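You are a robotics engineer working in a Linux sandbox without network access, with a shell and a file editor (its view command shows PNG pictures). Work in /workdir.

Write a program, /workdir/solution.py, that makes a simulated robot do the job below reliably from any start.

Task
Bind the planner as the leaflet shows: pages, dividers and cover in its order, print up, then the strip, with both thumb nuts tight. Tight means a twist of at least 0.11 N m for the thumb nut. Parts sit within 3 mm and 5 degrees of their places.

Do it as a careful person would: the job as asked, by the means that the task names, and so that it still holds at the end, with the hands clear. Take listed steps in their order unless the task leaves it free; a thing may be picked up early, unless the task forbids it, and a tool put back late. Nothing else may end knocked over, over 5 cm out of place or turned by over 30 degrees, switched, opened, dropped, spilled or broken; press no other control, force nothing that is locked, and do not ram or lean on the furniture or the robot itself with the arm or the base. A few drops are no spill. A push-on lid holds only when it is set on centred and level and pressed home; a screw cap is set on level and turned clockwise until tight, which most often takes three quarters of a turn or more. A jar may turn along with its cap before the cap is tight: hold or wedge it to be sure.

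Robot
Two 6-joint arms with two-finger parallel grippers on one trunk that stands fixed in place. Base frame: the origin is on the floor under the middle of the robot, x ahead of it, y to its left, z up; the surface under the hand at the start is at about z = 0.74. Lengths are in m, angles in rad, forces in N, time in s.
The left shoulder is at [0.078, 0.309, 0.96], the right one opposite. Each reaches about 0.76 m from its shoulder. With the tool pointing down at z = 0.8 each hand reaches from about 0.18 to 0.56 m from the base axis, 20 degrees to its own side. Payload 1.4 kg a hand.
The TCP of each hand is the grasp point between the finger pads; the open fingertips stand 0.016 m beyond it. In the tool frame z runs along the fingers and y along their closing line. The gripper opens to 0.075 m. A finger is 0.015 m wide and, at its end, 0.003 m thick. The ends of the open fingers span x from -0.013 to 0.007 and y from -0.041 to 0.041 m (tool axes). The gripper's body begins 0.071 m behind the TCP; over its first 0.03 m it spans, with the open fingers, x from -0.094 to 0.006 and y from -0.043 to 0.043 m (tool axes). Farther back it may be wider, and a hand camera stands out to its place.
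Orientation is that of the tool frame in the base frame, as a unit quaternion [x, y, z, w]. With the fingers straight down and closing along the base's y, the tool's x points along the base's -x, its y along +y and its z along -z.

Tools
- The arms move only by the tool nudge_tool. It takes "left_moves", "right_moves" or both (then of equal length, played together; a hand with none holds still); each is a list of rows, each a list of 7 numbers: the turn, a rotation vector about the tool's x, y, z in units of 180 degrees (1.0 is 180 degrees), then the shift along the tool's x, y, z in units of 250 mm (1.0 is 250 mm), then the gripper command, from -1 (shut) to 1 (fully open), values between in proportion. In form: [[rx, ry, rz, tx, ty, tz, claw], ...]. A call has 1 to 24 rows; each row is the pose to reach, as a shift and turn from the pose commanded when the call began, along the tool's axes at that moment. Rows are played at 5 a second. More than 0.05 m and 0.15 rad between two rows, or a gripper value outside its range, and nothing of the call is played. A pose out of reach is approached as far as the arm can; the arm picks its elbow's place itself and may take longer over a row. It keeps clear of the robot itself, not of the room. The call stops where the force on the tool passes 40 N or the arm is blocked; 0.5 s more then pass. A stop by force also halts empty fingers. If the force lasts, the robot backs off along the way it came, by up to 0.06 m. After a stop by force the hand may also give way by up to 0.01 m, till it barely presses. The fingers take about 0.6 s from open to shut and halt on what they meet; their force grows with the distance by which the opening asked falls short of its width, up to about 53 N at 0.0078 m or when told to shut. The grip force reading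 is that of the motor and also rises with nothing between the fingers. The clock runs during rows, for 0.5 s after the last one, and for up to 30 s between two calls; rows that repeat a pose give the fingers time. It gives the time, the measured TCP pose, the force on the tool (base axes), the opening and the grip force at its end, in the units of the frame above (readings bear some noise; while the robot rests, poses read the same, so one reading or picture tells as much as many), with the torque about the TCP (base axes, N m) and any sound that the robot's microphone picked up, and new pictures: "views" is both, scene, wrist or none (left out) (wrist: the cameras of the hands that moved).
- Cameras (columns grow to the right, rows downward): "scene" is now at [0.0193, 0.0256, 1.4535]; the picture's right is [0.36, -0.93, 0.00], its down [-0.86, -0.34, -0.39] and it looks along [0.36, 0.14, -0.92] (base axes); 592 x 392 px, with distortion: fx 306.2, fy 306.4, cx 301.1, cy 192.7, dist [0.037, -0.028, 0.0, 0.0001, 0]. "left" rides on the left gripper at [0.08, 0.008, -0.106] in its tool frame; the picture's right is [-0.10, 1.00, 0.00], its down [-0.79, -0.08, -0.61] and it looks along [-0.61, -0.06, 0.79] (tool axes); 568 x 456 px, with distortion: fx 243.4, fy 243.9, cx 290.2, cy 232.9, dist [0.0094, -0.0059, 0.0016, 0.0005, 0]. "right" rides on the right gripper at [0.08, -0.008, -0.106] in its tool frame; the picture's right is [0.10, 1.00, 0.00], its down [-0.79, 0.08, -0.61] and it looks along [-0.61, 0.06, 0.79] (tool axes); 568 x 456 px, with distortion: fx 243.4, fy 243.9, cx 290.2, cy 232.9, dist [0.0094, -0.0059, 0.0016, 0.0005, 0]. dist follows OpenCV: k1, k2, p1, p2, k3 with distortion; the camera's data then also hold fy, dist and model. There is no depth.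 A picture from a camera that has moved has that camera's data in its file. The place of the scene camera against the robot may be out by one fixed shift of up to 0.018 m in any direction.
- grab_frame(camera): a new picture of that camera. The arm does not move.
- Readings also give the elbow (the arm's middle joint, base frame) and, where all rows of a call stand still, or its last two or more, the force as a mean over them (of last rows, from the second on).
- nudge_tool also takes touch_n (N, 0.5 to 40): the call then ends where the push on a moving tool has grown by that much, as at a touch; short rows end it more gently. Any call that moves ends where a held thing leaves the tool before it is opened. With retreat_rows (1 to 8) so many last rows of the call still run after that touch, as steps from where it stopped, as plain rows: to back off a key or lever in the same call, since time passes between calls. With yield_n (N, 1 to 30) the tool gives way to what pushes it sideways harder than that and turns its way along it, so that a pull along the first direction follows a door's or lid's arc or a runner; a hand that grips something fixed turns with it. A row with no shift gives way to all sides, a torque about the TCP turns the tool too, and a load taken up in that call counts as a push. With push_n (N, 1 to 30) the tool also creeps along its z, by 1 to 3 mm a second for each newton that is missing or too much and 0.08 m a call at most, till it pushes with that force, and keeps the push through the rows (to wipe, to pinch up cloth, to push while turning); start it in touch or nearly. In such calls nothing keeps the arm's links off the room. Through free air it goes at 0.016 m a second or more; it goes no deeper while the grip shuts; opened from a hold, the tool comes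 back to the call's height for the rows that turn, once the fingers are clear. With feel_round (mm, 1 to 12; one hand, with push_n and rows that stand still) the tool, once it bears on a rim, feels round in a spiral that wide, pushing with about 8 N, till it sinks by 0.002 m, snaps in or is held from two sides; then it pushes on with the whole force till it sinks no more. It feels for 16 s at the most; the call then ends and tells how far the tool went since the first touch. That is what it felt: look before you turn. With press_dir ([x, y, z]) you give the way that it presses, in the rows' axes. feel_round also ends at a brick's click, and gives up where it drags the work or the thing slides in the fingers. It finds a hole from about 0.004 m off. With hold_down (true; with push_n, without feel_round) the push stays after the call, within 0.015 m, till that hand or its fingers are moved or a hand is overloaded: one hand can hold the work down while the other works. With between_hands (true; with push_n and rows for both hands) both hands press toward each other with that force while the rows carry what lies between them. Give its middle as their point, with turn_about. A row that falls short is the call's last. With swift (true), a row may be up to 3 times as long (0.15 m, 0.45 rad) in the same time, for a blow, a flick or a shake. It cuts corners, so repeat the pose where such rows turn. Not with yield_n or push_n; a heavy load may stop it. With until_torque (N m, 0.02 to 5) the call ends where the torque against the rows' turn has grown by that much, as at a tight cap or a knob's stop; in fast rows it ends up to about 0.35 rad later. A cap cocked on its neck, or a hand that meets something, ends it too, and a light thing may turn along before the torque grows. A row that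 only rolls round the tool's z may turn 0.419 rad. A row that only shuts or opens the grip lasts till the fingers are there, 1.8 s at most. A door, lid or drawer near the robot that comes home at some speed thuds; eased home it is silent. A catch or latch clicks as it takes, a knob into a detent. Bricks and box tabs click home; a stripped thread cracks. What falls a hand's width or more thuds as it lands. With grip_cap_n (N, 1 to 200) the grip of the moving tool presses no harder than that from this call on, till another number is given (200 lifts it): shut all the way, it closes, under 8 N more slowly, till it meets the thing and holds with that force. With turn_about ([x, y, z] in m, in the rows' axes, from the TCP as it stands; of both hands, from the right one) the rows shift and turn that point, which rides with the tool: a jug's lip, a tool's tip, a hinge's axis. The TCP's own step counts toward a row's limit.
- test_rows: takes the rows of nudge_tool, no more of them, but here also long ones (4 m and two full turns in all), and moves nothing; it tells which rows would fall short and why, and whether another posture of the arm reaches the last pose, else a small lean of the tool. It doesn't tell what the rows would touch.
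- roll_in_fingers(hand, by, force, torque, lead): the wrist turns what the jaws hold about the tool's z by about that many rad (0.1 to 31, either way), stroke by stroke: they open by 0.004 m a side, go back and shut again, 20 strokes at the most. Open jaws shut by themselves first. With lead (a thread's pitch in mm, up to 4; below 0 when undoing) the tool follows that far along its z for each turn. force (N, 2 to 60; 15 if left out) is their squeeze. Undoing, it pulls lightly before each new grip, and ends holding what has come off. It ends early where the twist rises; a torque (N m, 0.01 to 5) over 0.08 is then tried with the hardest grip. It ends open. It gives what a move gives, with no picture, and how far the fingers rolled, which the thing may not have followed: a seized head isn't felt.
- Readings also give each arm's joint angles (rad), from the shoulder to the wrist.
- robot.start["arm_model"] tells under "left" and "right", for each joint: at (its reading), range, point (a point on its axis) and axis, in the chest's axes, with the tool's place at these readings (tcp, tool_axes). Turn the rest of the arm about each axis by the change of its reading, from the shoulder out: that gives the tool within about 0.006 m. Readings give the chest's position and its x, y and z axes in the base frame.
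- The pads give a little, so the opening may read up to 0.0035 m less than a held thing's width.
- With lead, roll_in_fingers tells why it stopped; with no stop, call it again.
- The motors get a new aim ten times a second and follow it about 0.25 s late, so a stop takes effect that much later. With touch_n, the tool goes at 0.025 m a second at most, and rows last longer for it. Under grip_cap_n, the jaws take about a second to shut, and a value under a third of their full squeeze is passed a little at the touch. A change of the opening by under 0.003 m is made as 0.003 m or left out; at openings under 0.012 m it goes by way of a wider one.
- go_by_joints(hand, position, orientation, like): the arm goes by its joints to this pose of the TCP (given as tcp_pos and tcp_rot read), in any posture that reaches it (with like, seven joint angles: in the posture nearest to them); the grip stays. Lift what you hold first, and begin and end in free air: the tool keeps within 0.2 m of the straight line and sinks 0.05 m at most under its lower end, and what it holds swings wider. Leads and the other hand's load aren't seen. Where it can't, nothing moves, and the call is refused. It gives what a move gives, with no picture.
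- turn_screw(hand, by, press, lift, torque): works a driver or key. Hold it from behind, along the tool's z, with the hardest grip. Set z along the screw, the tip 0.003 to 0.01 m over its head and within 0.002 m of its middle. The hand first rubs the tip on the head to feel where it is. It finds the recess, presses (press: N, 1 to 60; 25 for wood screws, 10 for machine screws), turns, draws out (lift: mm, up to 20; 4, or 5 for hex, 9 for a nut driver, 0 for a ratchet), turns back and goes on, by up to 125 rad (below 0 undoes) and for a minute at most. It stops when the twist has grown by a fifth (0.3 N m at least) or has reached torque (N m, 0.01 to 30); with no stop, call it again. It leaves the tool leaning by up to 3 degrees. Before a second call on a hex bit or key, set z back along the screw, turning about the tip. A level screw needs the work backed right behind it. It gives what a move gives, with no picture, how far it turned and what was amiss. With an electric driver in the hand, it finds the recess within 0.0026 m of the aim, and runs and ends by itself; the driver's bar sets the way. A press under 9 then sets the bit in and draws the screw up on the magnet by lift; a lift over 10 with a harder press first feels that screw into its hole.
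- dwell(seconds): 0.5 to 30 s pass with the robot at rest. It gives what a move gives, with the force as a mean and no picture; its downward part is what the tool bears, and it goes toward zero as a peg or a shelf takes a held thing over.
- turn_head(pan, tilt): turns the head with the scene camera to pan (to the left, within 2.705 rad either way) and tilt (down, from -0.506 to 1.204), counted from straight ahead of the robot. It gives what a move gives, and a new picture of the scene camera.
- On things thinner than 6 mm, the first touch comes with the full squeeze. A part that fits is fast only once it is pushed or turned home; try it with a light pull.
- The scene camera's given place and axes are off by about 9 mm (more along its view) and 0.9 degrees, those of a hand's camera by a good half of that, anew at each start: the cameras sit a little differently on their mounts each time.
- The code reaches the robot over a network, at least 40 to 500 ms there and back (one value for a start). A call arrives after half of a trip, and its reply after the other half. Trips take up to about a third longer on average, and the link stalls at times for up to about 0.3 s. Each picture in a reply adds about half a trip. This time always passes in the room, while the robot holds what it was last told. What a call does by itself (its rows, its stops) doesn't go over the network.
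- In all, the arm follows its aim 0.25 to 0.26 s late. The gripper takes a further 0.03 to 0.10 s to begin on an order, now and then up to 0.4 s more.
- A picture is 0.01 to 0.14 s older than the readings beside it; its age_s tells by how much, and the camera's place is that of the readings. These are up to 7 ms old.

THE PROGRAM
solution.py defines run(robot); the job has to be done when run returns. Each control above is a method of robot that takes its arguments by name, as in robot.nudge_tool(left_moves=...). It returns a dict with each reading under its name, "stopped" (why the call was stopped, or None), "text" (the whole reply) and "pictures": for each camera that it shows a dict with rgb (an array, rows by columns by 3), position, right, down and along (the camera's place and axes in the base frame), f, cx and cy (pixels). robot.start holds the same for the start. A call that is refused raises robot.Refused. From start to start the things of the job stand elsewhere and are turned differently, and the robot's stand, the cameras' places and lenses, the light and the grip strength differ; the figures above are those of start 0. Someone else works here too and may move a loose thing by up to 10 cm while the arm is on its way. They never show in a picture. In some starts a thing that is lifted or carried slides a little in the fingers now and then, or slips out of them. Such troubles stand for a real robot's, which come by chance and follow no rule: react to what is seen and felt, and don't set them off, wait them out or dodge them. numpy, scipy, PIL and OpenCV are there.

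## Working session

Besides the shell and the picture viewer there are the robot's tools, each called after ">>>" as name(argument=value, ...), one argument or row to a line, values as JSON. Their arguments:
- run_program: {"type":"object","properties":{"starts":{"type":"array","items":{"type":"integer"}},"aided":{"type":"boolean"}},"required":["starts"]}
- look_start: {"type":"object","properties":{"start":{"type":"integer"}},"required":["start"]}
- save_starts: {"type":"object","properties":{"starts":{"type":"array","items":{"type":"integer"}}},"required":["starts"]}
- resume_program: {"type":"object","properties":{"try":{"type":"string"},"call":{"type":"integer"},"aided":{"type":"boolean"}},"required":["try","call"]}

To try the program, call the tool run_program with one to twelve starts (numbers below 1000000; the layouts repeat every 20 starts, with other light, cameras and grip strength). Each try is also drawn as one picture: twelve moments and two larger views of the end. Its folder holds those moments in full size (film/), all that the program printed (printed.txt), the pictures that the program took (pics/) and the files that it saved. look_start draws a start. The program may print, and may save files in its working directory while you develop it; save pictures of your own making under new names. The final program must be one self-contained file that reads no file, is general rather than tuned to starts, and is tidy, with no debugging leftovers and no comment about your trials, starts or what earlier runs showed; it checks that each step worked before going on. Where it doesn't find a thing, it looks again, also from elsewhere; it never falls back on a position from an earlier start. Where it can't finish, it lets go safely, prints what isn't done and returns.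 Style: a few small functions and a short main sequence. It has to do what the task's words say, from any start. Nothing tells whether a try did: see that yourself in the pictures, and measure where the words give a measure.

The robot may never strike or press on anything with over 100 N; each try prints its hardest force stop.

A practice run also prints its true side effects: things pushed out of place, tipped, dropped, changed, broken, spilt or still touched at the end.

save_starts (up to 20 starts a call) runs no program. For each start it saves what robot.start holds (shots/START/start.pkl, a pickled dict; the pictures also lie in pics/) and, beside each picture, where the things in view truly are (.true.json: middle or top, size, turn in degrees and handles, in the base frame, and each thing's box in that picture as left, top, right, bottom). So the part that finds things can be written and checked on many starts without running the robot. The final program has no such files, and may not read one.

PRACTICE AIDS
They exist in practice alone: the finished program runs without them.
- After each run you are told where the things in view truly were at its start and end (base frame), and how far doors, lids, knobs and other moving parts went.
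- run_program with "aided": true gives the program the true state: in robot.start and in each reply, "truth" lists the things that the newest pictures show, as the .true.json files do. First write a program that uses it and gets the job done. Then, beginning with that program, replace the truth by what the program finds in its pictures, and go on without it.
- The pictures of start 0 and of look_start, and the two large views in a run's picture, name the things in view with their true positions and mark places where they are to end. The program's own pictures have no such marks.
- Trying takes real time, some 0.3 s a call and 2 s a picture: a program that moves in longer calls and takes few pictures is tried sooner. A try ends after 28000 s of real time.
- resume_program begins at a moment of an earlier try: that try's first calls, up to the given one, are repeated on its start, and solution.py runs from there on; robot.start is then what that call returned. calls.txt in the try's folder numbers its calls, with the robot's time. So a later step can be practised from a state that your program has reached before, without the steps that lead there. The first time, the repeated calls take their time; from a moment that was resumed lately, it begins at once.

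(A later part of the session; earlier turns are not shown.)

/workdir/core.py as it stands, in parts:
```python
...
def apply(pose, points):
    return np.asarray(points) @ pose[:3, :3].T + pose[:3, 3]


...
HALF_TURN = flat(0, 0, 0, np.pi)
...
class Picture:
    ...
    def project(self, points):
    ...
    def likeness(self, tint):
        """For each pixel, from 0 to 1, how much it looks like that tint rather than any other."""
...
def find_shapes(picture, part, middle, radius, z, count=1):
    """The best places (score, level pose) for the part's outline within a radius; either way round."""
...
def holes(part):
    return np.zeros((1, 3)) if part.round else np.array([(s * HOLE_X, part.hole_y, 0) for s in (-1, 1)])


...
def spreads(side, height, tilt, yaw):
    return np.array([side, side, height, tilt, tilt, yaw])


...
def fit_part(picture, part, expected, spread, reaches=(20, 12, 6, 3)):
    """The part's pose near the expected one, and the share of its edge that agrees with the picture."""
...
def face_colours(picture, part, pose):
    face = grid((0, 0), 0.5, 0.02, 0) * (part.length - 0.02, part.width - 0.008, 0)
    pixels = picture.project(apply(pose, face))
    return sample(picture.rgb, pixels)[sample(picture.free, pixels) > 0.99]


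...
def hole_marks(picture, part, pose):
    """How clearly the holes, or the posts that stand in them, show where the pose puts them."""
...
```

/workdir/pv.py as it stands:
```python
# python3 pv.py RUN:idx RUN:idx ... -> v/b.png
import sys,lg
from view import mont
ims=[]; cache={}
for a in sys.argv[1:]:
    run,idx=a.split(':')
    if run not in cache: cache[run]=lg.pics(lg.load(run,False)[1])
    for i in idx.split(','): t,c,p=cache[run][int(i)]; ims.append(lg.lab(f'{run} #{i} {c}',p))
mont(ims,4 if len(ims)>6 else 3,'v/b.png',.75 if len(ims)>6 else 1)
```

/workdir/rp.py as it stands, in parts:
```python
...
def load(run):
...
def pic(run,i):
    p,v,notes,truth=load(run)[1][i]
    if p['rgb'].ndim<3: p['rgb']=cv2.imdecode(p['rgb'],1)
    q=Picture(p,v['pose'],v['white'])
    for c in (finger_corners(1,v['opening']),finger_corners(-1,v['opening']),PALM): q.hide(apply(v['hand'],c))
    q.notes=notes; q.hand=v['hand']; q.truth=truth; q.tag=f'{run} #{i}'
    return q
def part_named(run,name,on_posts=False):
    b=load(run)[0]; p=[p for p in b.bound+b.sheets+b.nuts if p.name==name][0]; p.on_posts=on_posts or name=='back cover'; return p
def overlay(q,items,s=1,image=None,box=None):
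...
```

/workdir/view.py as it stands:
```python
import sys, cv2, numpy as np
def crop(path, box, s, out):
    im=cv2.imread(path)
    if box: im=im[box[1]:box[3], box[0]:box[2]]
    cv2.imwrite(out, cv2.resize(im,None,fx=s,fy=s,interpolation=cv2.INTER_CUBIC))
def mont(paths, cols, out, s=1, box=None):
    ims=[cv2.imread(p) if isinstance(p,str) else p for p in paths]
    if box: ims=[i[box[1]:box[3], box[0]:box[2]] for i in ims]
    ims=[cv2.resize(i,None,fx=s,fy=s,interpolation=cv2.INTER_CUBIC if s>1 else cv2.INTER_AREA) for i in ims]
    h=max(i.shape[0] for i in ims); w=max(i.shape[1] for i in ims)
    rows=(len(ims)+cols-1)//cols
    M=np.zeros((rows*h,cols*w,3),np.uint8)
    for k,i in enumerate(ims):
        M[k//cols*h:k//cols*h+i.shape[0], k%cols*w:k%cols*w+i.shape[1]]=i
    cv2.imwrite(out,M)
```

View /workdir/v/b.png

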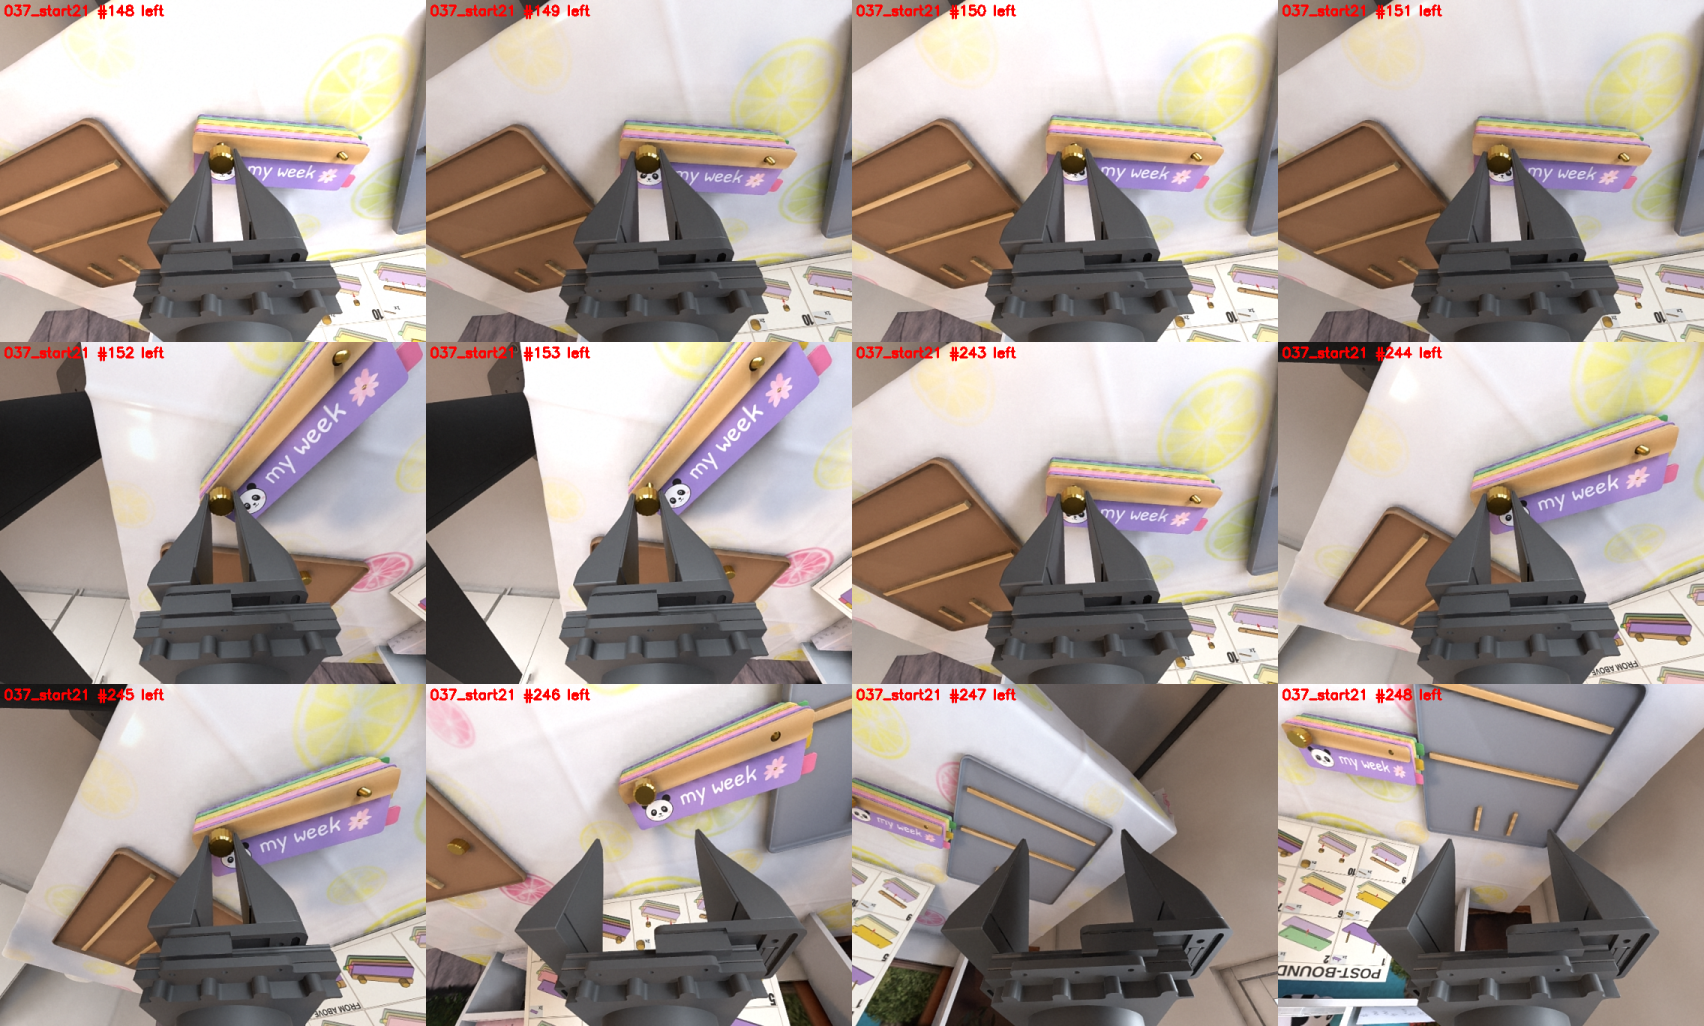

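```bash
cd /workdir && cat > t37.py <<'E'
from rp import *
import sys
for run in sys.argv[1:]:
    b,P,log=load(run)
    for i,(p,v,notes,truth) in enumerate(P):
        ld=[f for f in notes if f['tag']=='load' and f['kw']['name']=='thumb nut']
        ms=[f for f in notes if f['tag']=='misses']
        if ld and ms and truth:
            T={}
            for t in truth: T.setdefault(t['name'],[]).append(t)
            nut=[t for t in truth if 'nut' in t['name'] and t['centre'][2]>.785]
            bc=[t for t in truth if 'back' in t['name']]
            if i==150: print(nut,bc,[t for t in truth if 'strip' in t['name']])
E
python3 t37.py 037_start21; cat runs/037_start21/pics/*150*true.json 2>/dev/null | head -30; ls runs/037_start21/pics | head
```

```text
[{'name': 'thumb nut', 'centre': [0.368, 0.108, 0.796], 'size': [0.02, 0.02, 0.014], 'yaw': 97.0, 'tilt': 0, 'foot_top_z': [0.79, 0.803]}] [{'name': 'planner back cover', 'centre': [0.406, 0.149, 0.764], 'size': [0.15, 0.056, 0.048], 'yaw': 63.0, 'tilt': 0, 'foot_top_z': [0.74, 0.787]}] [{'name': 'binding strip', 'centre': [0.389, 0.156, 0.778], 'size': [0.15, 0.018, 0.005], 'yaw': -117.0, 'tilt': 0, 'foot_top_z': [0.775, 0.78]}]
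000_left.json
000_left.png
000_right.json
000_right.png
000_scene.json
000_scene.png
006_left.json
006_left.png
009_left.json
009_left.png
```

```bash
cd /workdir && cat > t38.py <<'E'
# zoom on posts in measure_planner / first line_up pictures for nuts
from rp import *
import sys,pickle
ims=[]; cases=[]
for run in sys.argv[1:]:
    b,P,log=load(run)
    strip=part_named(run,'strip',True)
    k=0
    for i,(p,v,notes,truth) in enumerate(P):
        s=[f for f in notes if f['tag']=='sight' and f['kw']['name']=='strip' and f['kw']['pose'][2,3]>.77]
        if s and s[0]['kw']['share']>.55 and v['hand'][2,3]<.80:
            q=pic(run,i); pose=s[0]['kw']['pose']
            posts=apply(pose,holes(strip)); j=np.argmin(np.linalg.norm(posts[:,:2]-v['hand'][:2,3],axis=1))
            u=q.project(posts[j]+(0,0,.003))
            im=overlay(q,[],6,box=(u[0]-30,u[1]-30,u[0]+30,u[1]+30))
            ims.append(cv2.resize(im,(360,360))); k+=1
            if k==2: break
    del load.__globals__['_c'][run]
mont(ims,5,'v/b.png',1)
E
rm -f v/b.png; python3 t38.py 037_start20 037_start21 037_start27 037_start29 037_start31 037_start32 037_start36 037_start39
```

```text
(no output)
```

View /workdir/v/b.png

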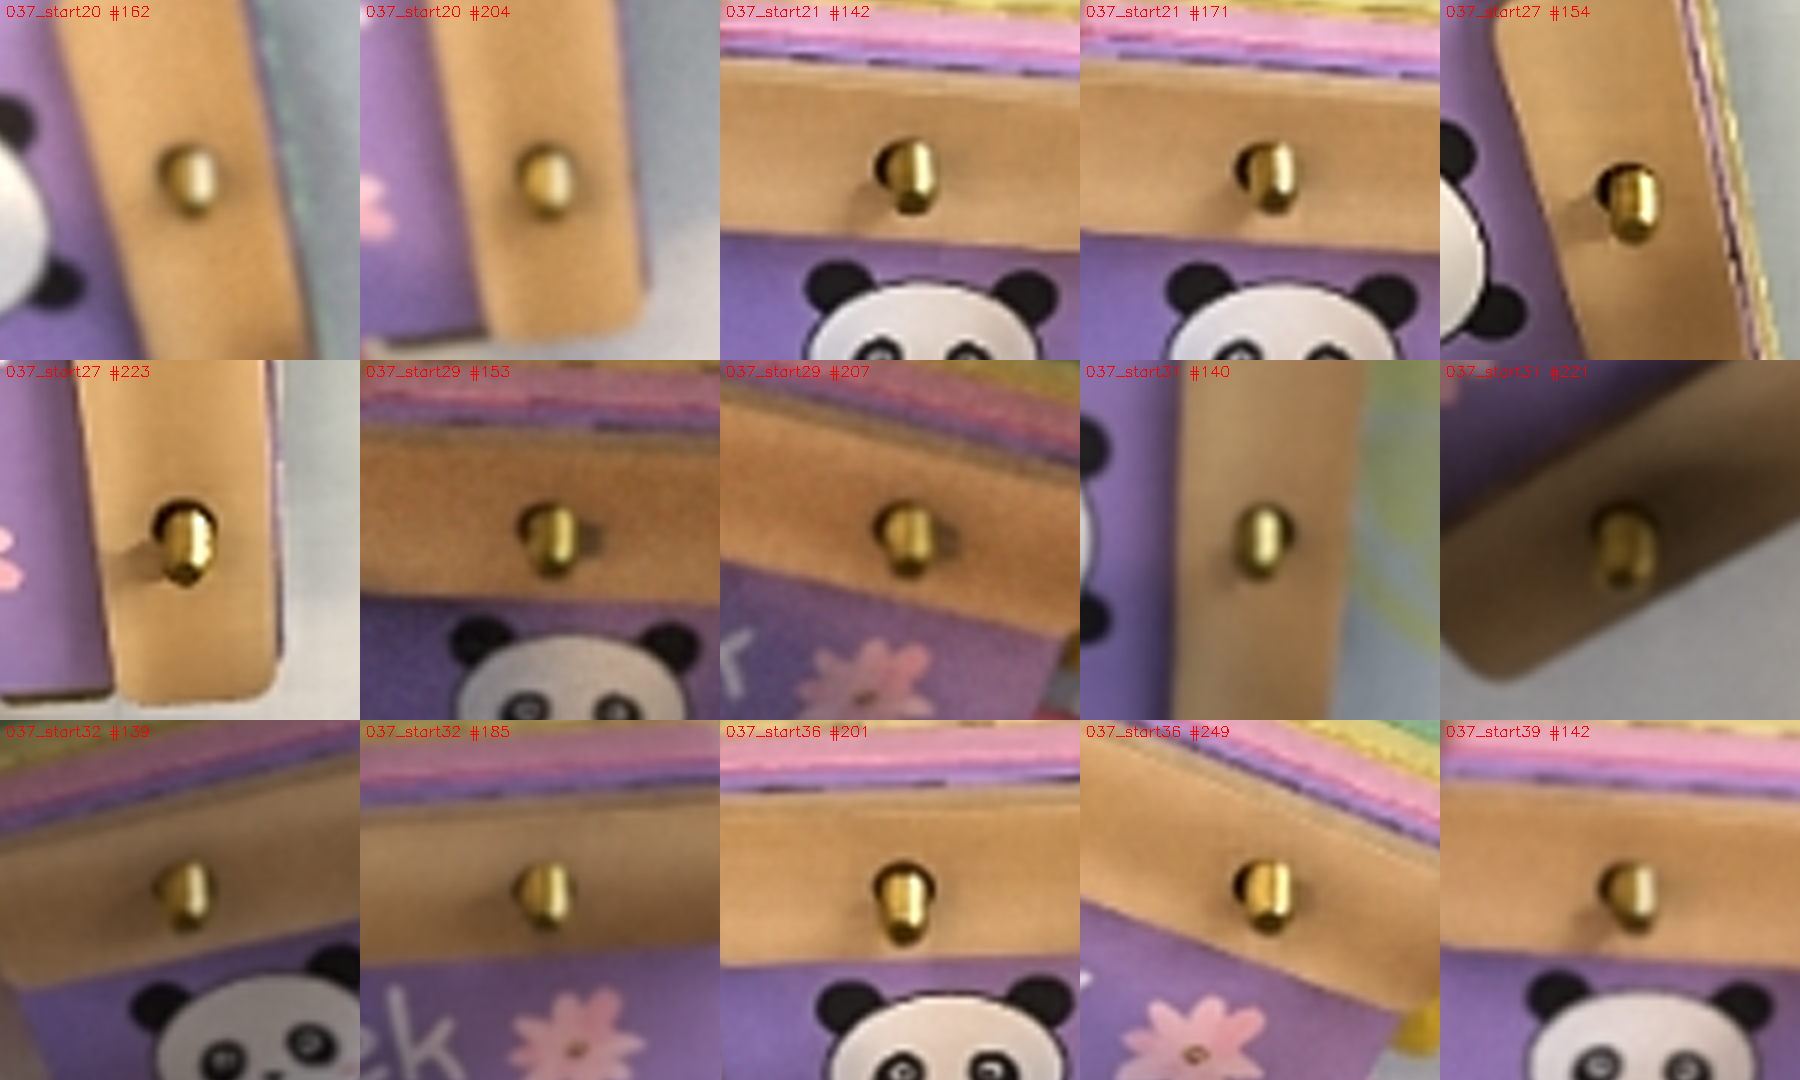

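```bash
cd /workdir && python3 tr.py 037_start34 trouble work state | cut -c1-160; python3 tr.py 037_start34 misses seat sight| sed -n '/yellow divider/,$p' | head -60 | cut -c1-150
```

```text
69#30 work pose=(354 188 1.4 60d) was=(455 229 1.4 -16d)
85#35 state 
118#48 state 
151#60 state 
189#74 state 
237#91 trouble could not get the yellow divider on the posts
295#110 trouble could not get the yellow divider on the posts
359#131 trouble could not get the yellow divider on the posts
413#149 trouble could not get the yellow divider on the posts
467#167 trouble could not get the yellow divider on the posts
518#184 trouble could not get the yellow divider on the posts
523#184 state 
200#78 sight yellow divider share=0.971 pose=(375 24 15.8 2d) was=(376 23 15.3 2d)
202#79 sight yellow divider share=0.965 pose=(375 24 15.6 2d) was=(375 24 15.8 2d)
204#80 sight yellow divider share=0.936 pose=(374 25 15.6 2d) was=(375 24 15.6 2d)
209#81 misses misses=1.8 0.3 16.1 1.8 1.2 16.5
212#82 misses misses=0.2 -0.8 2.9 0.2 -0.6 2.8
215#83 misses misses=-0.4 0.1 2.4 -0.4 0.1 2.7
217#84 misses misses=-0.8 0.6 -2.6 -0.8 0.4 -2.9
220#85 misses misses=0.6 0.1 18.1 0.6 0.3 18.2
223#86 misses misses=0.3 -0.3 1.9 0.3 -0.6 1.5
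225#87 misses misses=0.8 0.4 -2.5 0.8 -0.2 -2.7
228#88 misses misses=0.3 -1.0 18.9 0.3 -1.0 18.8
231#89 misses misses=0.6 1.5 1.4 0.6 0.7 1.4
234#90 misses misses=0.6 -0.3 1.4 0.6 -0.7 1.6
236#91 misses misses=1.3 0.8 -2.7 1.3 0.2 -2.9
247#93 sight yellow pages share=0.936 pose=(352 185 20.8 61d) was=(351 183 21.1 61d)
250#94 sight yellow pages share=0.929 pose=(351 184 20.9 61d) was=(352 185 20.8 61d)
252#95 sight yellow divider share=0.971 pose=(374 24 15.9 1d) was=(375 24 15.3 1d)
254#96 sight yellow divider share=0.959 pose=(373 24 15.8 1d) was=(374 24 15.9 1d)
256#97 sight yellow divider share=0.953 pose=(373 24 15.5 1d) was=(373 24 15.8 1d)
261#98 misses misses=1.3 -1.1 17.8 1.3 -0.3 18.3
264#99 misses misses=0.2 1.5 0.8 0.2 1.2 0.7
267#100 misses misses=0.1 0.8 1.2 0.1 1.3 1.4
270#101 misses misses=0.3 -0.8 1.3 0.3 -0.7 1.5
272#102 misses misses=0.9 0.3 -2.3 0.9 0.3 -2.4
275#103 misses misses=-0.0 0.5 18.5 -0.0 0.8 18.5
278#104 misses misses=0.1 -1.1 3.8 0.1 -1.1 3.1
281#105 misses misses=0.4 1.3 1.9 0.4 1.3 1.8
284#106 misses misses=0.3 0.0 2.7 0.3 0.2 2.9
286#107 misses misses=0.8 0.8 -2.1 0.8 0.9 -2.2
289#108 misses misses=0.9 -0.4 18.2 0.9 -0.3 18.6
292#109 misses misses=-0.2 0.1 1.1 -0.2 0.2 0.9
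294#110 misses misses=0.6 0.5 -2.1 0.6 0.4 -2.4
305#112 sight yellow pages share=0.929 pose=(352 184 20.6 61d) was=(351 183 20.8 61d)
308#113 sight yellow pages share=0.921 pose=(352 184 21.2 61d) was=(352 184 20.6 61d)
310#114 sight yellow divider share=0.971 pose=(373 23 15.6 1d) was=(374 23 15.8 1d)
312#115 sight yellow divider share=0.901 pose=(372 24 15.8 1d) was=(373 23 15.6 1d)
314#116 sight yellow divider share=0.942 pose=(372 24 15.9 1d) was=(372 24 15.8 1d)
319#117 misses misses=1.9 -0.9 16.8 1.9 0.4 17.1
322#118 misses misses=-0.3 -0.9 2.6 -0.3 -0.9 2.7
325#119 misses misses=-0.9 1.0 1.1 -0.9 1.0 1.4
328#120 misses misses=0.4 0.2 1.1 0.4 -0.1 1.1
330#121 misses misses=1.3 0.8 -2.5 1.3 0.4 -2.7
333#122 misses misses=-0.1 0.1 18.0 -0.1 0.7 17.7
336#123 misses misses=0.5 -0.1 2.3 0.5 -0.6 2.2
339#124 misses misses=-0.4 -1.4 2.7 -0.4 -1.3 2.6
342#125 misses misses=0.7 1.3 1.5 0.7 1.5 1.2
345#126 misses misses=0.3 -0.0 2.1 0.3 -0.2 2.2
347#127 misses misses=-0.3 0.2 -2.4 -0.3 -0.0 -2.5
350#128 misses misses=1.1 0.5 16.3 1.1 0.7 16.5
353#129 misses misses=-0.2 -0.8 2.5 -0.2 -0.5 2.4
356#130 misses misses=-0.0 -0.1 2.3 -0.0 -0.4 2.3
358#131 misses misses=0.3 0.6 -2.2 0.3 0.2 -2.4
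369#133 sight yellow pages share=0.9 pose=(352 184 20.9 61d) was=(352 183 21.1 61d)
372#134 sight yellow pages share=0.893 pose=(352 184 20.9 61d) was=(352 184 20.9 61d)
374#135 sight yellow divider share=0.971 pose=(372 25 15.8 1d) was=(373 23 15.6 1d)
376#136 sight yellow divider share=0.942 pose=(372 25 15.8 1d) was=(372 25 15.8 1d)
378#137 sight yellow divider share=0.942 pose=(372 25 15.8 1d) was=(372 25 15.8 1d)
382#138 misses misses=2.3 -0.5 18.3 2.3 0.1 18.4
385#139 misses misses=-0.3 0.4 2.4 -0.3 0.4 2.6
387#140 misses misses=-0.8 0.3 -2.3 -0.8 0.3 -2.7
```

```bash
cd /workdir && cat > t39.py <<'E'
from rp import *
import sys
run=sys.argv[1]; a,b_=int(sys.argv[2]),int(sys.argv[3]); name=sys.argv[4]
b,P,log=load(run); n=0
for e in log:
    if e['call']=='note': continue
    n+=1
    if a<=n<=b_:
        r=e['r']; side=[k[:-6] for k in e['kw'] if k.endswith('_moves')]
        if side: s=side[0]; print(n,s,len(e['kw'][s+'_moves']),r[s+'_tcp_pos'],r[s+'_wrist_force'],r[s+'_opening'],r['stopped'],[l for l in r['text'].split('\n') if not l.startswith(('left_','right_','chest','head','t:'))][:2])
        else: print(n,e['call'],[(t['name'][:14],t['centre'],t['foot_top_z'],t['yaw'],t['tilt']) for t in r.get('truth') or [] if any(w in t['name'] for w in name.split(','))])
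E
python3 t39.py 037_start34 205 226 "yellow,back" | cut -c1-260; rm -f v/b.png; python3 pv.py 037_start34:76,77,82,83,84,87
```

```text
205 left 1 [0.343, 0.0064, 0.7701] [-1.0, 1.6, 0.7] 0.0746 None ["left joints allow a turn about the tool's z of: [2.967, -1.222]"]
206 left 3 [0.3436, 0.0071, 0.7704] [1.2, -1.5, -0.2] 0.0551 None ["left joints allow a turn about the tool's z of: [2.967, -1.222]"]
207 left 24 [0.3385, 0.1504, 0.8215] [-0.7, -1.0, 0.9] 0.0551 None ["left joints allow a turn about the tool's z of: [3.84, -0.349]"]
208 left 1 [0.3384, 0.1504, 0.8214] [-0.4, -1.1, 1.0] 0.0551 None ["left joints allow a turn about the tool's z of: [3.84, -0.349]"]
209 grab_frame [('planner back c', [0.351, 0.179, 0.764], [0.74, 0.787], 61.0, 0), ('yellow page bl', [0.352, 0.18, 0.757], [0.753, 0.761], 61.0, 0), ('yellow divider', [0.353, 0.183, 0.807], [0.805, 0.808], 61.0, 1)]
210 left 4 [0.3365, 0.1436, 0.8217] [-2.9, 1.9, -0.7] 0.0551 None ["left joints allow a turn about the tool's z of: [3.84, -0.349]"]
211 left 10 [0.3386, 0.1479, 0.8076] [0.1, -0.4, 0.9] 0.0551 None ["left joints allow a turn about the tool's z of: [3.84, -0.349]"]
212 grab_frame [('planner back c', [0.351, 0.179, 0.764], [0.74, 0.787], 61.0, 0), ('yellow page bl', [0.352, 0.18, 0.757], [0.753, 0.761], 61.0, 0), ('yellow divider', [0.354, 0.181, 0.793], [0.791, 0.794], 61.0, 0)]
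213 left 6 [0.3366, 0.144, 0.8218] [0.3, 0.8, -2.4] 0.0551 None ["left joints allow a turn about the tool's z of: [3.84, -0.349]"]
214 left 10 [0.3373, 0.1474, 0.8072] [-0.2, -0.1, 1.3] 0.0551 None ["left joints allow a turn about the tool's z of: [3.84, -0.349]"]
215 grab_frame [('planner back c', [0.351, 0.179, 0.764], [0.74, 0.787], 61.0, 0), ('yellow page bl', [0.352, 0.18, 0.757], [0.753, 0.761], 61.0, 0), ('yellow divider', [0.353, 0.181, 0.793], [0.791, 0.794], 61.0, 0)]
216 left 10 [0.3373, 0.1477, 0.8027] [-0.4, -0.3, 6.4] 0.0551 None ["left joints allow a turn about the tool's z of: [3.84, -0.349]"]
217 grab_frame [('planner back c', [0.351, 0.179, 0.764], [0.74, 0.787], 61.0, 0), ('yellow page bl', [0.352, 0.18, 0.757], [0.753, 0.761], 61.0, 0), ('yellow divider', [0.353, 0.181, 0.788], [0.787, 0.789], 61.0, 0)]
218 left 8 [0.3367, 0.1485, 0.8207] [-0.1, -1.3, -2.0] 0.0551 None ["left joints allow a turn about the tool's z of: [3.84, -0.349]"]
219 left 7 [0.3383, 0.1497, 0.8241] [2.1, -1.8, -0.4] 0.0551 None ["left joints allow a turn about the tool's z of: [3.84, -0.349]"]
220 grab_frame [('planner back c', [0.352, 0.179, 0.764], [0.74, 0.787], 61.0, 0), ('yellow page bl', [0.352, 0.18, 0.757], [0.753, 0.761], 61.0, 0), ('yellow divider', [0.353, 0.182, 0.808], [0.807, 0.809], 61.0, 0)]
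221 left 4 [0.3361, 0.1455, 0.8208] [-2.4, 1.8, 0.7] 0.0551 None ["left joints allow a turn about the tool's z of: [3.84, -0.349]"]
222 left 10 [0.338, 0.1477, 0.806] [-1.0, 1.0, 1.6] 0.0551 None ["left joints allow a turn about the tool's z of: [3.84, -0.349]"]
223 grab_frame [('planner back c', [0.352, 0.179, 0.764], [0.74, 0.787], 61.0, 0), ('yellow page bl', [0.352, 0.18, 0.757], [0.753, 0.761], 61.0, 0), ('yellow divider', [0.353, 0.181, 0.792], [0.79, 0.793], 61.0, 1)]
224 left 10 [0.3378, 0.1482, 0.8022] [-0.1, -1.9, 7.2] 0.0551 None ["left joints allow a turn about the tool's z of: [3.84, -0.349]"]
225 grab_frame [('planner back c', [0.352, 0.179, 0.764], [0.74, 0.787], 61.0, 0), ('yellow page bl', [0.352, 0.18, 0.757], [0.753, 0.761], 61.0, 0), ('yellow divider', [0.353, 0.181, 0.788], [0.787, 0.79], 61.0, 1)]
226 left 8 [0.3375, 0.1489, 0.82] [0.3, -0.9, -1.5] 0.0551 None ["left joints allow a turn about the tool's z of: [3.84, -0.349]"]
```

View /workdir/v/b.png

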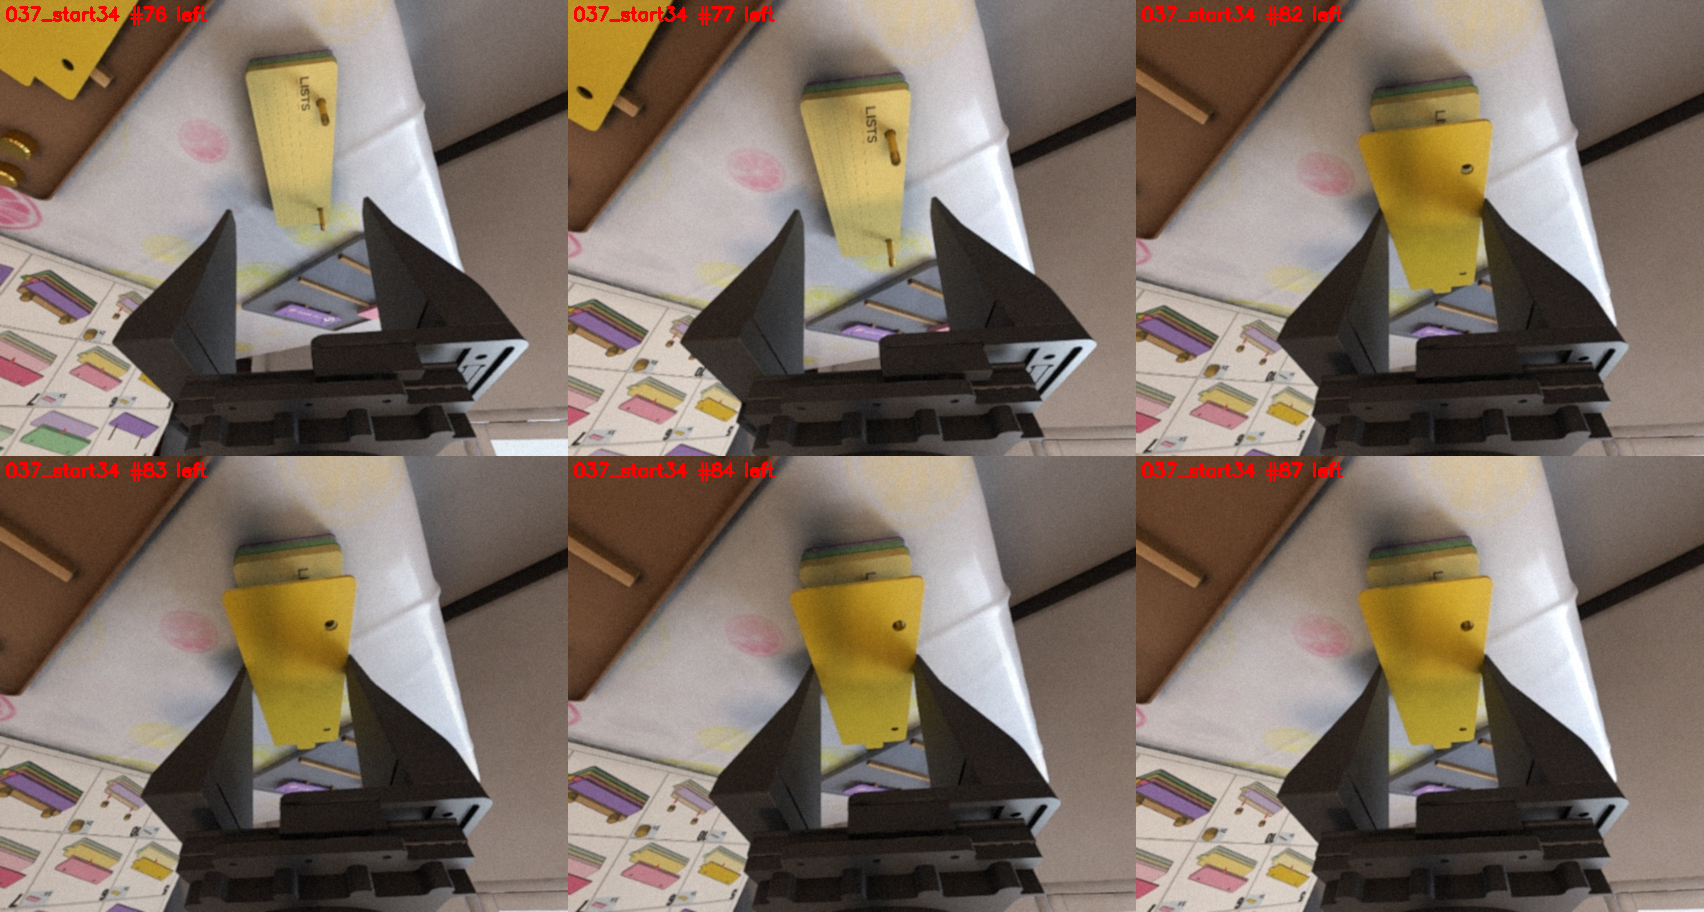

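```bash
cd /workdir && cat > t40.py <<'E'
# attempts per sheet / nut
import lg,sys,numpy as np
for run in sys.argv[1:]:
    st,log=lg.load(run,False); out=[]; name=None; prev=None
    for e in log:
        t=e.get('tag')
        if t=='load': name=e['kw']['name']
        if t=='misses' and name!='thumb nut':
            m=e['kw']['misses']*1e3
            if prev is not None and 0<prev<6 and m[:,2].max()<0.3: out.append(('+' if m[:,2].max()<-3 else 'x%.1f'%m[:,2].max())+(name[0]+name.split()[-1][0] if m[:,2].max()>=-3 else ''))
            prev=m[:,2].max()
        if t=='pull': out.append('N+' if not(e['kw']['share']>.5 and e['kw']['stayed']<e['kw']['hung']) else 'Nx')
    print(run[-2:],' '.join(out))
E
python3 t40.py $(ls runs | grep ^037); python3 tr.py 037_start24 hints inspect trouble state | tail -22 | cut -c1-170
```

```text
20 x-1.7gp x-1.9gp x-2.0gp + + + + + + + + N+ N+
21 + + + + + + + + Nx Nx Nx Nx Nx Nx Nx Nx Nx Nx Nx Nx Nx Nx Nx
23 + + + + + +
24 + + +
26 + + + + + + + x-2.2ss
27 + + + + + + + + Nx N+ N+
29 + + + + + + + x0.0ss x-2.1ss + Nx N+ N+
31 + + + + + + + + Nx Nx N+ Nx N+
32 + + + + + + + + N+ Nx N+
34 + + + x-2.6yd x-2.5yd x-2.7yd x-2.3yd x-2.1yd x-2.1yd x-2.5yd x-2.4yd x-2.2yd x-2.3yd x-2.2yd x-1.9yd x-2.0yd x-2.3yd x-2.2yd x-2.5yd x-2.3yd x-2.3yd
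36 + + x-0.5gd + + + + + + x-0.1ss + N+ N+
39 + + + + + + + + Nx N+
66#29 hints pink divider found=0.90 0.57 0.90 0.92
66#29 hints front cover found=0.68
66#29 hints strip found=0.32 0.30 0.41
66#29 hints thumb nut found=0.53 0.55 0.35 0.44
69#30 inspect back cover left hint=(456 270 -2.2 -169d) found=(455 269 0.1 -169d)
85#35 inspect back cover left hint=(423 301 0.1 90d) found=(423 303 1.2 90d)
100#39 inspect back cover left hint=(423 271 0.1 0d) found=(423 269 -0.4 -0d)
100#39 state 
102#40 inspect green pages left hint=(462 564 20.5 -7d) found=(463 566 20.8 -8d)
128#50 state 
131#51 inspect green divider right hint=(454 -43 14.6 1d) found=(453 -43 14.2 0d)
158#61 state 
160#62 inspect yellow pages left hint=(450 477 20.4 -8d) found=(450 477 20.2 -8d)
196#76 state 
198#77 inspect yellow divider left hint=(452 119 14.1 0d) found=
215#85 hints yellow divider found=0.87 0.87 0.86 0.46
218#86 inspect yellow divider left hint=(455 119 13.9 0d) found=
235#94 hints yellow divider found=0.40 0.86 0.83
238#95 inspect yellow divider left hint=(455 119 14.0 1d) found=
255#103 hints yellow divider found=0.81 0.77 0.88 0.78
258#104 inspect yellow divider left hint=(454 133 15.0 0d) found=
258#104 state 
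```

```bash
cd /workdir && cat > t41.py <<'E'
from rp import *
import sys
run,i,name=sys.argv[1],int(sys.argv[2]),sys.argv[3]
q=pic(run,i); n=[f for f in q.notes if f['tag']=='inspect'][0]['kw']; p=part_named(run,name)
items=[]
for score,pose in find_shapes(q,p,n['hint'][:2,3],.12,.754,2):
    ps,share=fit_part(q,p,pose,spreads(0.01, 0.008, 0.03, 0.05), reaches=(10, 5, 3))
    print(score,share,pose[:3,3],ps[:3,3],[hole_marks(q,p,x) for x in (ps,ps@HALF_TURN)]); items+=[(p,pose),(p,ps)]
mont([overlay(q,items),overlay(q,[],image=q.likeness(p.tint)),overlay(q,[],image=q.free)],3,'v/b.png',1)
print(q.white, face_colours(q,p,n['hint']).mean(0))
E
rm -f v/b.png; python3 t41.py 037_start24 77 "yellow divider"
```

```text
0.6463178396224976 0.5031446540880503 [0.472 0.117 0.754] [0.475 0.117 0.755] [np.float32(-0.0914811), np.float32(-0.10845342)]
0.4678693413734436 0.424 [0.522 0.119 0.754] [0.517 0.118 0.755] [np.float32(0.0008397866), np.float32(0.0015331805)]
[219.901 216.257 216.359] [252.929 246.555 100.45 ]
```

View /workdir/v/b.png

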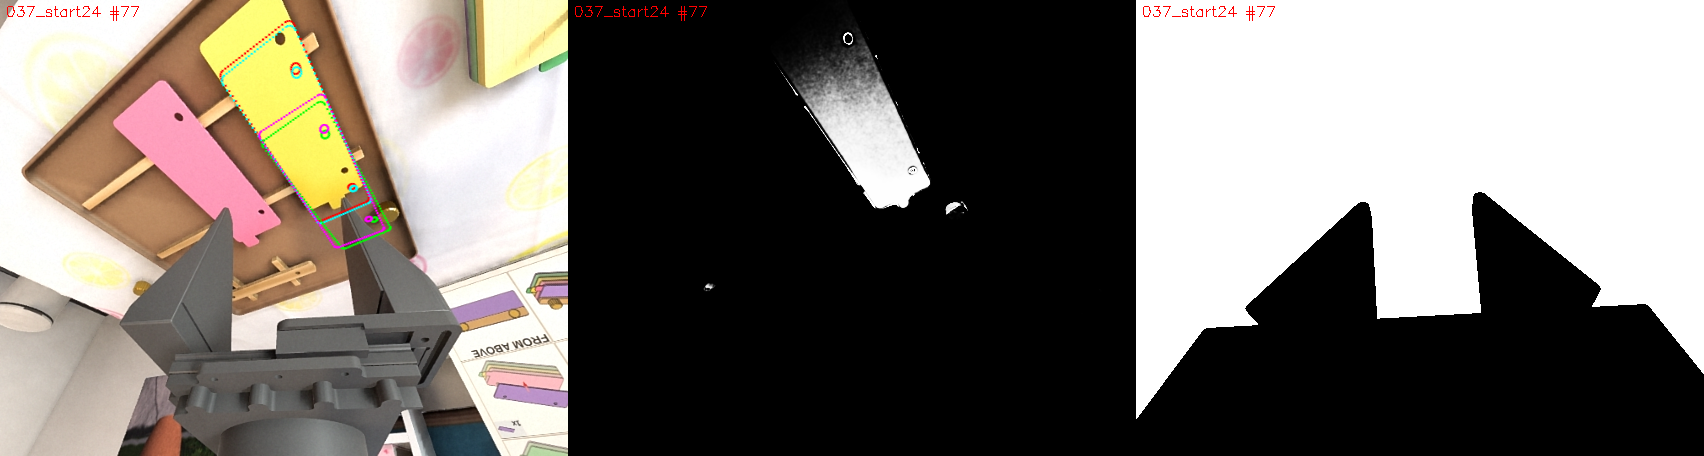

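```bash
cd /workdir && python3 tr.py 037_start26 340 700 inspect sight trouble hints grasp gripped| head -40 | cut -c1-150; echo; python3 tr.py 037_start39 520 900 inspect sight trouble hints grasp gripped state | grep -v "share=1 \|share=0.9"| cut -c1-150 | tail -50
```

```text
361#138 inspect thumb nut left hint=(517 53 15.5 0d) found=(577 -1 15.5 0d)
363#139 inspect thumb nut left hint=(577 -1 15.5 0d) found=(515 42 15.5 0d) (579 -2 15.5 0d)
365#140 sight thumb nut share=0.825 pose=(588 -7 15.5 0d) was=(579 -2 15.5 0d)
367#141 sight thumb nut share=0.63 pose=(592 -9 15.5 -0d) was=(588 -7 15.5 0d)
369#142 sight thumb nut share=0.586 pose=(577 -1 23.6 0d) was=(592 -9 23.6 0d)
369#142 grasp thumb nut miss=16.8 -8.9 -15.5 depth=0.0175
372#143 sight thumb nut share=0.502 pose=(576 1 24.8 -0d) was=(577 -1 24.8 0d)
372#143 trouble could not make out the thumb nut
378#144 inspect thumb nut right hint=(577 -1 24.8 0d) found=(592 3 15.5 -0d) (519 53 15.5 0d)
380#145 sight thumb nut share=0.63 pose=(589 5 15.5 0d) was=(592 3 15.5 -0d)
382#146 sight thumb nut share=0.525 pose=(589 6 15.6 -0d) was=(589 5 15.5 -0d)
382#146 trouble could not make out the thumb nut
388#147 inspect thumb nut left hint=(589 5 15.5 -0d) found=(519 41 15.5 -0d) (591 -9 15.5 0d)
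392#148 sight thumb nut share=0.69 pose=(590 6 15.5 0d) was=(591 -9 15.5 0d)
394#149 sight thumb nut share=0.585 pose=(589 6 15.6 -0d) was=(590 6 15.5 0d)
396#150 sight thumb nut share=0 pose=(593 9 26.8 0d) was=(589 6 26.8 0d)
396#150 trouble could not make out the thumb nut
402#151 inspect thumb nut left hint=(589 6 26.8 0d) found=(592 -9 15.5 -0d) (520 41 15.5 0d)
406#152 sight thumb nut share=0.645 pose=(590 6 15.5 -0d) was=(592 -9 15.5 -0d)
408#153 sight thumb nut share=0.525 pose=(590 6 15.6 -0d) was=(590 6 15.5 -0d)
408#153 trouble could not make out the thumb nut
414#154 inspect thumb nut left hint=(590 6 15.5 -0d) found=(592 -9 15.5 0d) (520 41 15.5 -0d)
418#155 sight thumb nut share=0.63 pose=(589 5 15.5 -0d) was=(592 -9 15.5 0d)
420#156 sight thumb nut share=0.54 pose=(590 7 15.5 0d) was=(589 5 15.5 0d)
420#156 trouble could not make out the thumb nut
426#157 inspect thumb nut left hint=(589 5 15.5 0d) found=(520 42 15.5 0d) (581 -1 15.5 -0d)
430#158 sight thumb nut share=0.66 pose=(578 -5 15.5 0d) was=(581 -1 15.5 -0d)
432#159 sight thumb nut share=0.42 pose=(579 -6 15.5 0d) was=(578 -5 15.5 -0d)
432#159 trouble could not make out the thumb nut

554#176 state 
625#188 state 
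627#189 inspect thumb nut left hint=(403 27 15.5 -0d) found=
645#197 hints thumb nut found=0.34 0.47 0.53 0.60
648#198 inspect thumb nut left hint=(397 3 15.5 -0d) found=(392 -7 15.5 0d)
650#199 sight thumb nut share=0.531 pose=(391 -6 15.5 -0d) was=(392 -7 15.5 0d)
650#199 trouble could not make out the thumb nut
656#200 inspect thumb nut right hint=(392 -7 15.5 0d) found=(394 4 15.5 -0d)
664#203 sight thumb nut share=0 pose=(383 -7 47.6 -0d) was=(390 -7 47.6 -0d)
664#203 trouble could not make out the thumb nut
669#204 inspect thumb nut right hint=(390 -7 47.6 -0d) found=(394 4 15.5 -0d)
673#205 sight thumb nut share=0.87 pose=(391 -6 15.5 0d) was=(394 4 15.5 -0d)
677#207 sight thumb nut share=0.00513 pose=(379 -5 47.9 -0d) was=(389 -7 47.9 -0d)
677#207 trouble could not make out the thumb nut
682#208 inspect thumb nut right hint=(389 -7 47.9 -0d) found=(394 4 15.5 -0d)
690#211 sight thumb nut share=0 pose=(380 -8 47.4 -0d) was=(389 -8 47.4 -0d)
690#211 trouble could not make out the thumb nut
695#212 inspect thumb nut right hint=(389 -8 47.4 -0d) found=(395 4 15.5 0d)
703#215 sight thumb nut share=0 pose=(388 -8 46.9 -0d) was=(388 -8 46.9 0d)
703#215 trouble could not make out the thumb nut
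708#216 inspect thumb nut right hint=(388 -8 46.9 0d) found=(395 4 15.5 -0d)
716#219 sight thumb nut share=0.84 pose=(387 -5 19.0 -0d) was=(391 -6 19.0 -0d)
716#219 grasp thumb nut miss=2.3 0.4 -15.5 depth=0.0175
718#220 grasp thumb nut miss=2.4 0.3 -15.5 depth=0.0175
719#220 gripped thumb nut opening=0.0219
726#221 inspect thumb nut left hint=(388 240 13.5 0d) found=(389 238 15.5 -0d)
728#222 sight strip share=0.218 pose=(306 150 39.4 88d) was=(318 128 38.5 63d)
730#223 inspect strip left hint=(318 128 38.5 63d) found=
747#231 hints strip found=0.34 0.33 0.33
750#232 inspect strip left hint=(356 473 29.9 94d) found=
752#233 inspect strip left hint=(365 393 39.7 95d) found=
769#241 hints strip found=0.44
772#242 inspect strip left hint=(657 52 35.3 73d) found=(659 52 36.7 72d)
772#242 trouble could not make out the strip
772#242 state 
```

```bash
cd /workdir && rm -f v/b.png; python3 pv.py 037_start26:138,140,142,144 037_start39:176,189,198,200,202,203,219,221; python3 t39.py 037_start26 361 361 "nut,tray";  python3 t39.py 037_start39 627 627 "nut,tray"; python3 t39.py 037_start39 648 664 "nut,brown" | cut -c1-250
```

```text
361 grab_frame [('thumb nut', [0.582, -0.001, 0.751], [0.744, 0.757], -14.0, 0), ('thumb nut', [0.511, 0.046, 0.751], [0.744, 0.757], 141.0, 0), ('brown divider ', [0.45, -0.075, 0.746], [0.74, 0.752], -90.0, 0), ('grey page tray', [0.458, 0.458, 0.746], [0.74, 0.752], -80.0, 0)]
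627 grab_frame [('thumb nut', [0.394, -0.004, 0.747], [0.74, 0.754], 111.0, 0), ('thumb nut', [0.294, 0.073, 0.786], [0.78, 0.793], -67.0, 0), ('brown divider ', [0.389, -0.153, 0.746], [0.74, 0.752], -91.0, 0), ('grey page tray', [0.385, 0.431, 0.746], [0.74, 0.752], -85.0, 0)]
648 grab_frame [('thumb nut', [0.394, -0.004, 0.747], [0.74, 0.754], 111.0, 0), ('thumb nut', [0.294, 0.073, 0.786], [0.78, 0.793], -67.0, 0), ('brown divider ', [0.389, -0.153, 0.746], [0.74, 0.752], -91.0, 0)]
649 left 18 [0.3922, -0.007, 0.816] [0.2, 0.4, 1.3] 0.0319 None ["left joints allow a turn about the tool's z of: [1.222, -2.967]"]
650 grab_frame [('thumb nut', [0.394, -0.004, 0.747], [0.74, 0.754], 111.0, 0), ('thumb nut', [0.294, 0.073, 0.786], [0.78, 0.793], -67.0, 0), ('brown divider ', [0.389, -0.153, 0.746], [0.74, 0.752], -91.0, 0)]
651 left 3 [0.3918, -0.0064, 0.8146] [-0.8, 0.1, 0.5] 0.0448 None ["left joints allow a turn about the tool's z of: [1.222, -2.967]"]
652 left 10 [0.3916, -0.0055, 0.8287] [0.3, 0.7, -2.3] 0.0448 None ["left joints allow a turn about the tool's z of: [1.222, -2.967]"]
653 left 24 [0.2719, 0.4813, 0.9667] [2.3, 1.6, 1.2] 0.0748 None ["left joints allow a turn about the tool's z of: [2.094, -2.094]"]
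654 left 2 [0.2695, 0.4815, 0.9671] [2.6, 1.2, 0.7] 0.0748 None ["left joints allow a turn about the tool's z of: [2.094, -2.094]"]
655 right 24 [0.3993, 0.0059, 0.8535] [-3.2, -3.7, 0.5] 0.0745 None ["right joints allow a turn about the tool's z of: [2.094, -2.094]"]
656 grab_frame [('thumb nut', [0.394, -0.004, 0.747], [0.74, 0.754], 111.0, 0), ('thumb nut', [0.294, 0.073, 0.786], [0.78, 0.793], -67.0, 0), ('brown divider ', [0.389, -0.153, 0.746], [0.74, 0.752], -91.0, 0)]
657 right 23 [0.2693, -0.4908, 0.9688] [2.2, -0.5, -0.3] 0.0745 None ["right joints allow a turn about the tool's z of: [2.269, -2.094]"]
658 left 24 [0.3943, 0.0012, 0.8176] [0.8, 0.1, 0.7] 0.0311 None ["left joints allow a turn about the tool's z of: [2.793, -1.396]"]
659 left 2 [0.3942, 0.0012, 0.8174] [0.6, 0.0, 1.9] 0.0311 None ["left joints allow a turn about the tool's z of: [2.793, -1.396]"]
660 grab_frame [('thumb nut', [0.394, -0.004, 0.747], [0.74, 0.754], 111.0, 0), ('thumb nut', [0.294, 0.073, 0.786], [0.78, 0.793], -67.0, 0), ('brown divider ', [0.389, -0.153, 0.746], [0.74, 0.752], -91.0, 0)]
661 left 10 [0.3904, -0.0029, 0.7915] [0.2, 1.5, 7.9] 0.0313 None ["left joints allow a turn about the tool's z of: [2.793, -1.222]"]
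662 grab_frame [('thumb nut', [0.394, -0.004, 0.747], [0.74, 0.754], 111.0, 0), ('thumb nut', [0.294, 0.073, 0.786], [0.78, 0.793], -67.0, 0), ('brown divider ', [0.389, -0.153, 0.746], [0.74, 0.752], -91.0, 0)]
663 left 13 [0.39, -0.0034, 0.7896] [1.3, 2.2, 16.8] 0.0313 None ["left joints allow a turn about the tool's z of: [2.793, -1.222]"]
664 grab_frame [('thumb nut', [0.394, -0.004, 0.747], [0.74, 0.754], 112.0, 0), ('thumb nut', [0.294, 0.073, 0.786], [0.78, 0.793], -67.0, 0), ('brown divider ', [0.389, -0.153, 0.746], [0.74, 0.752], -91.0, 0)]
```

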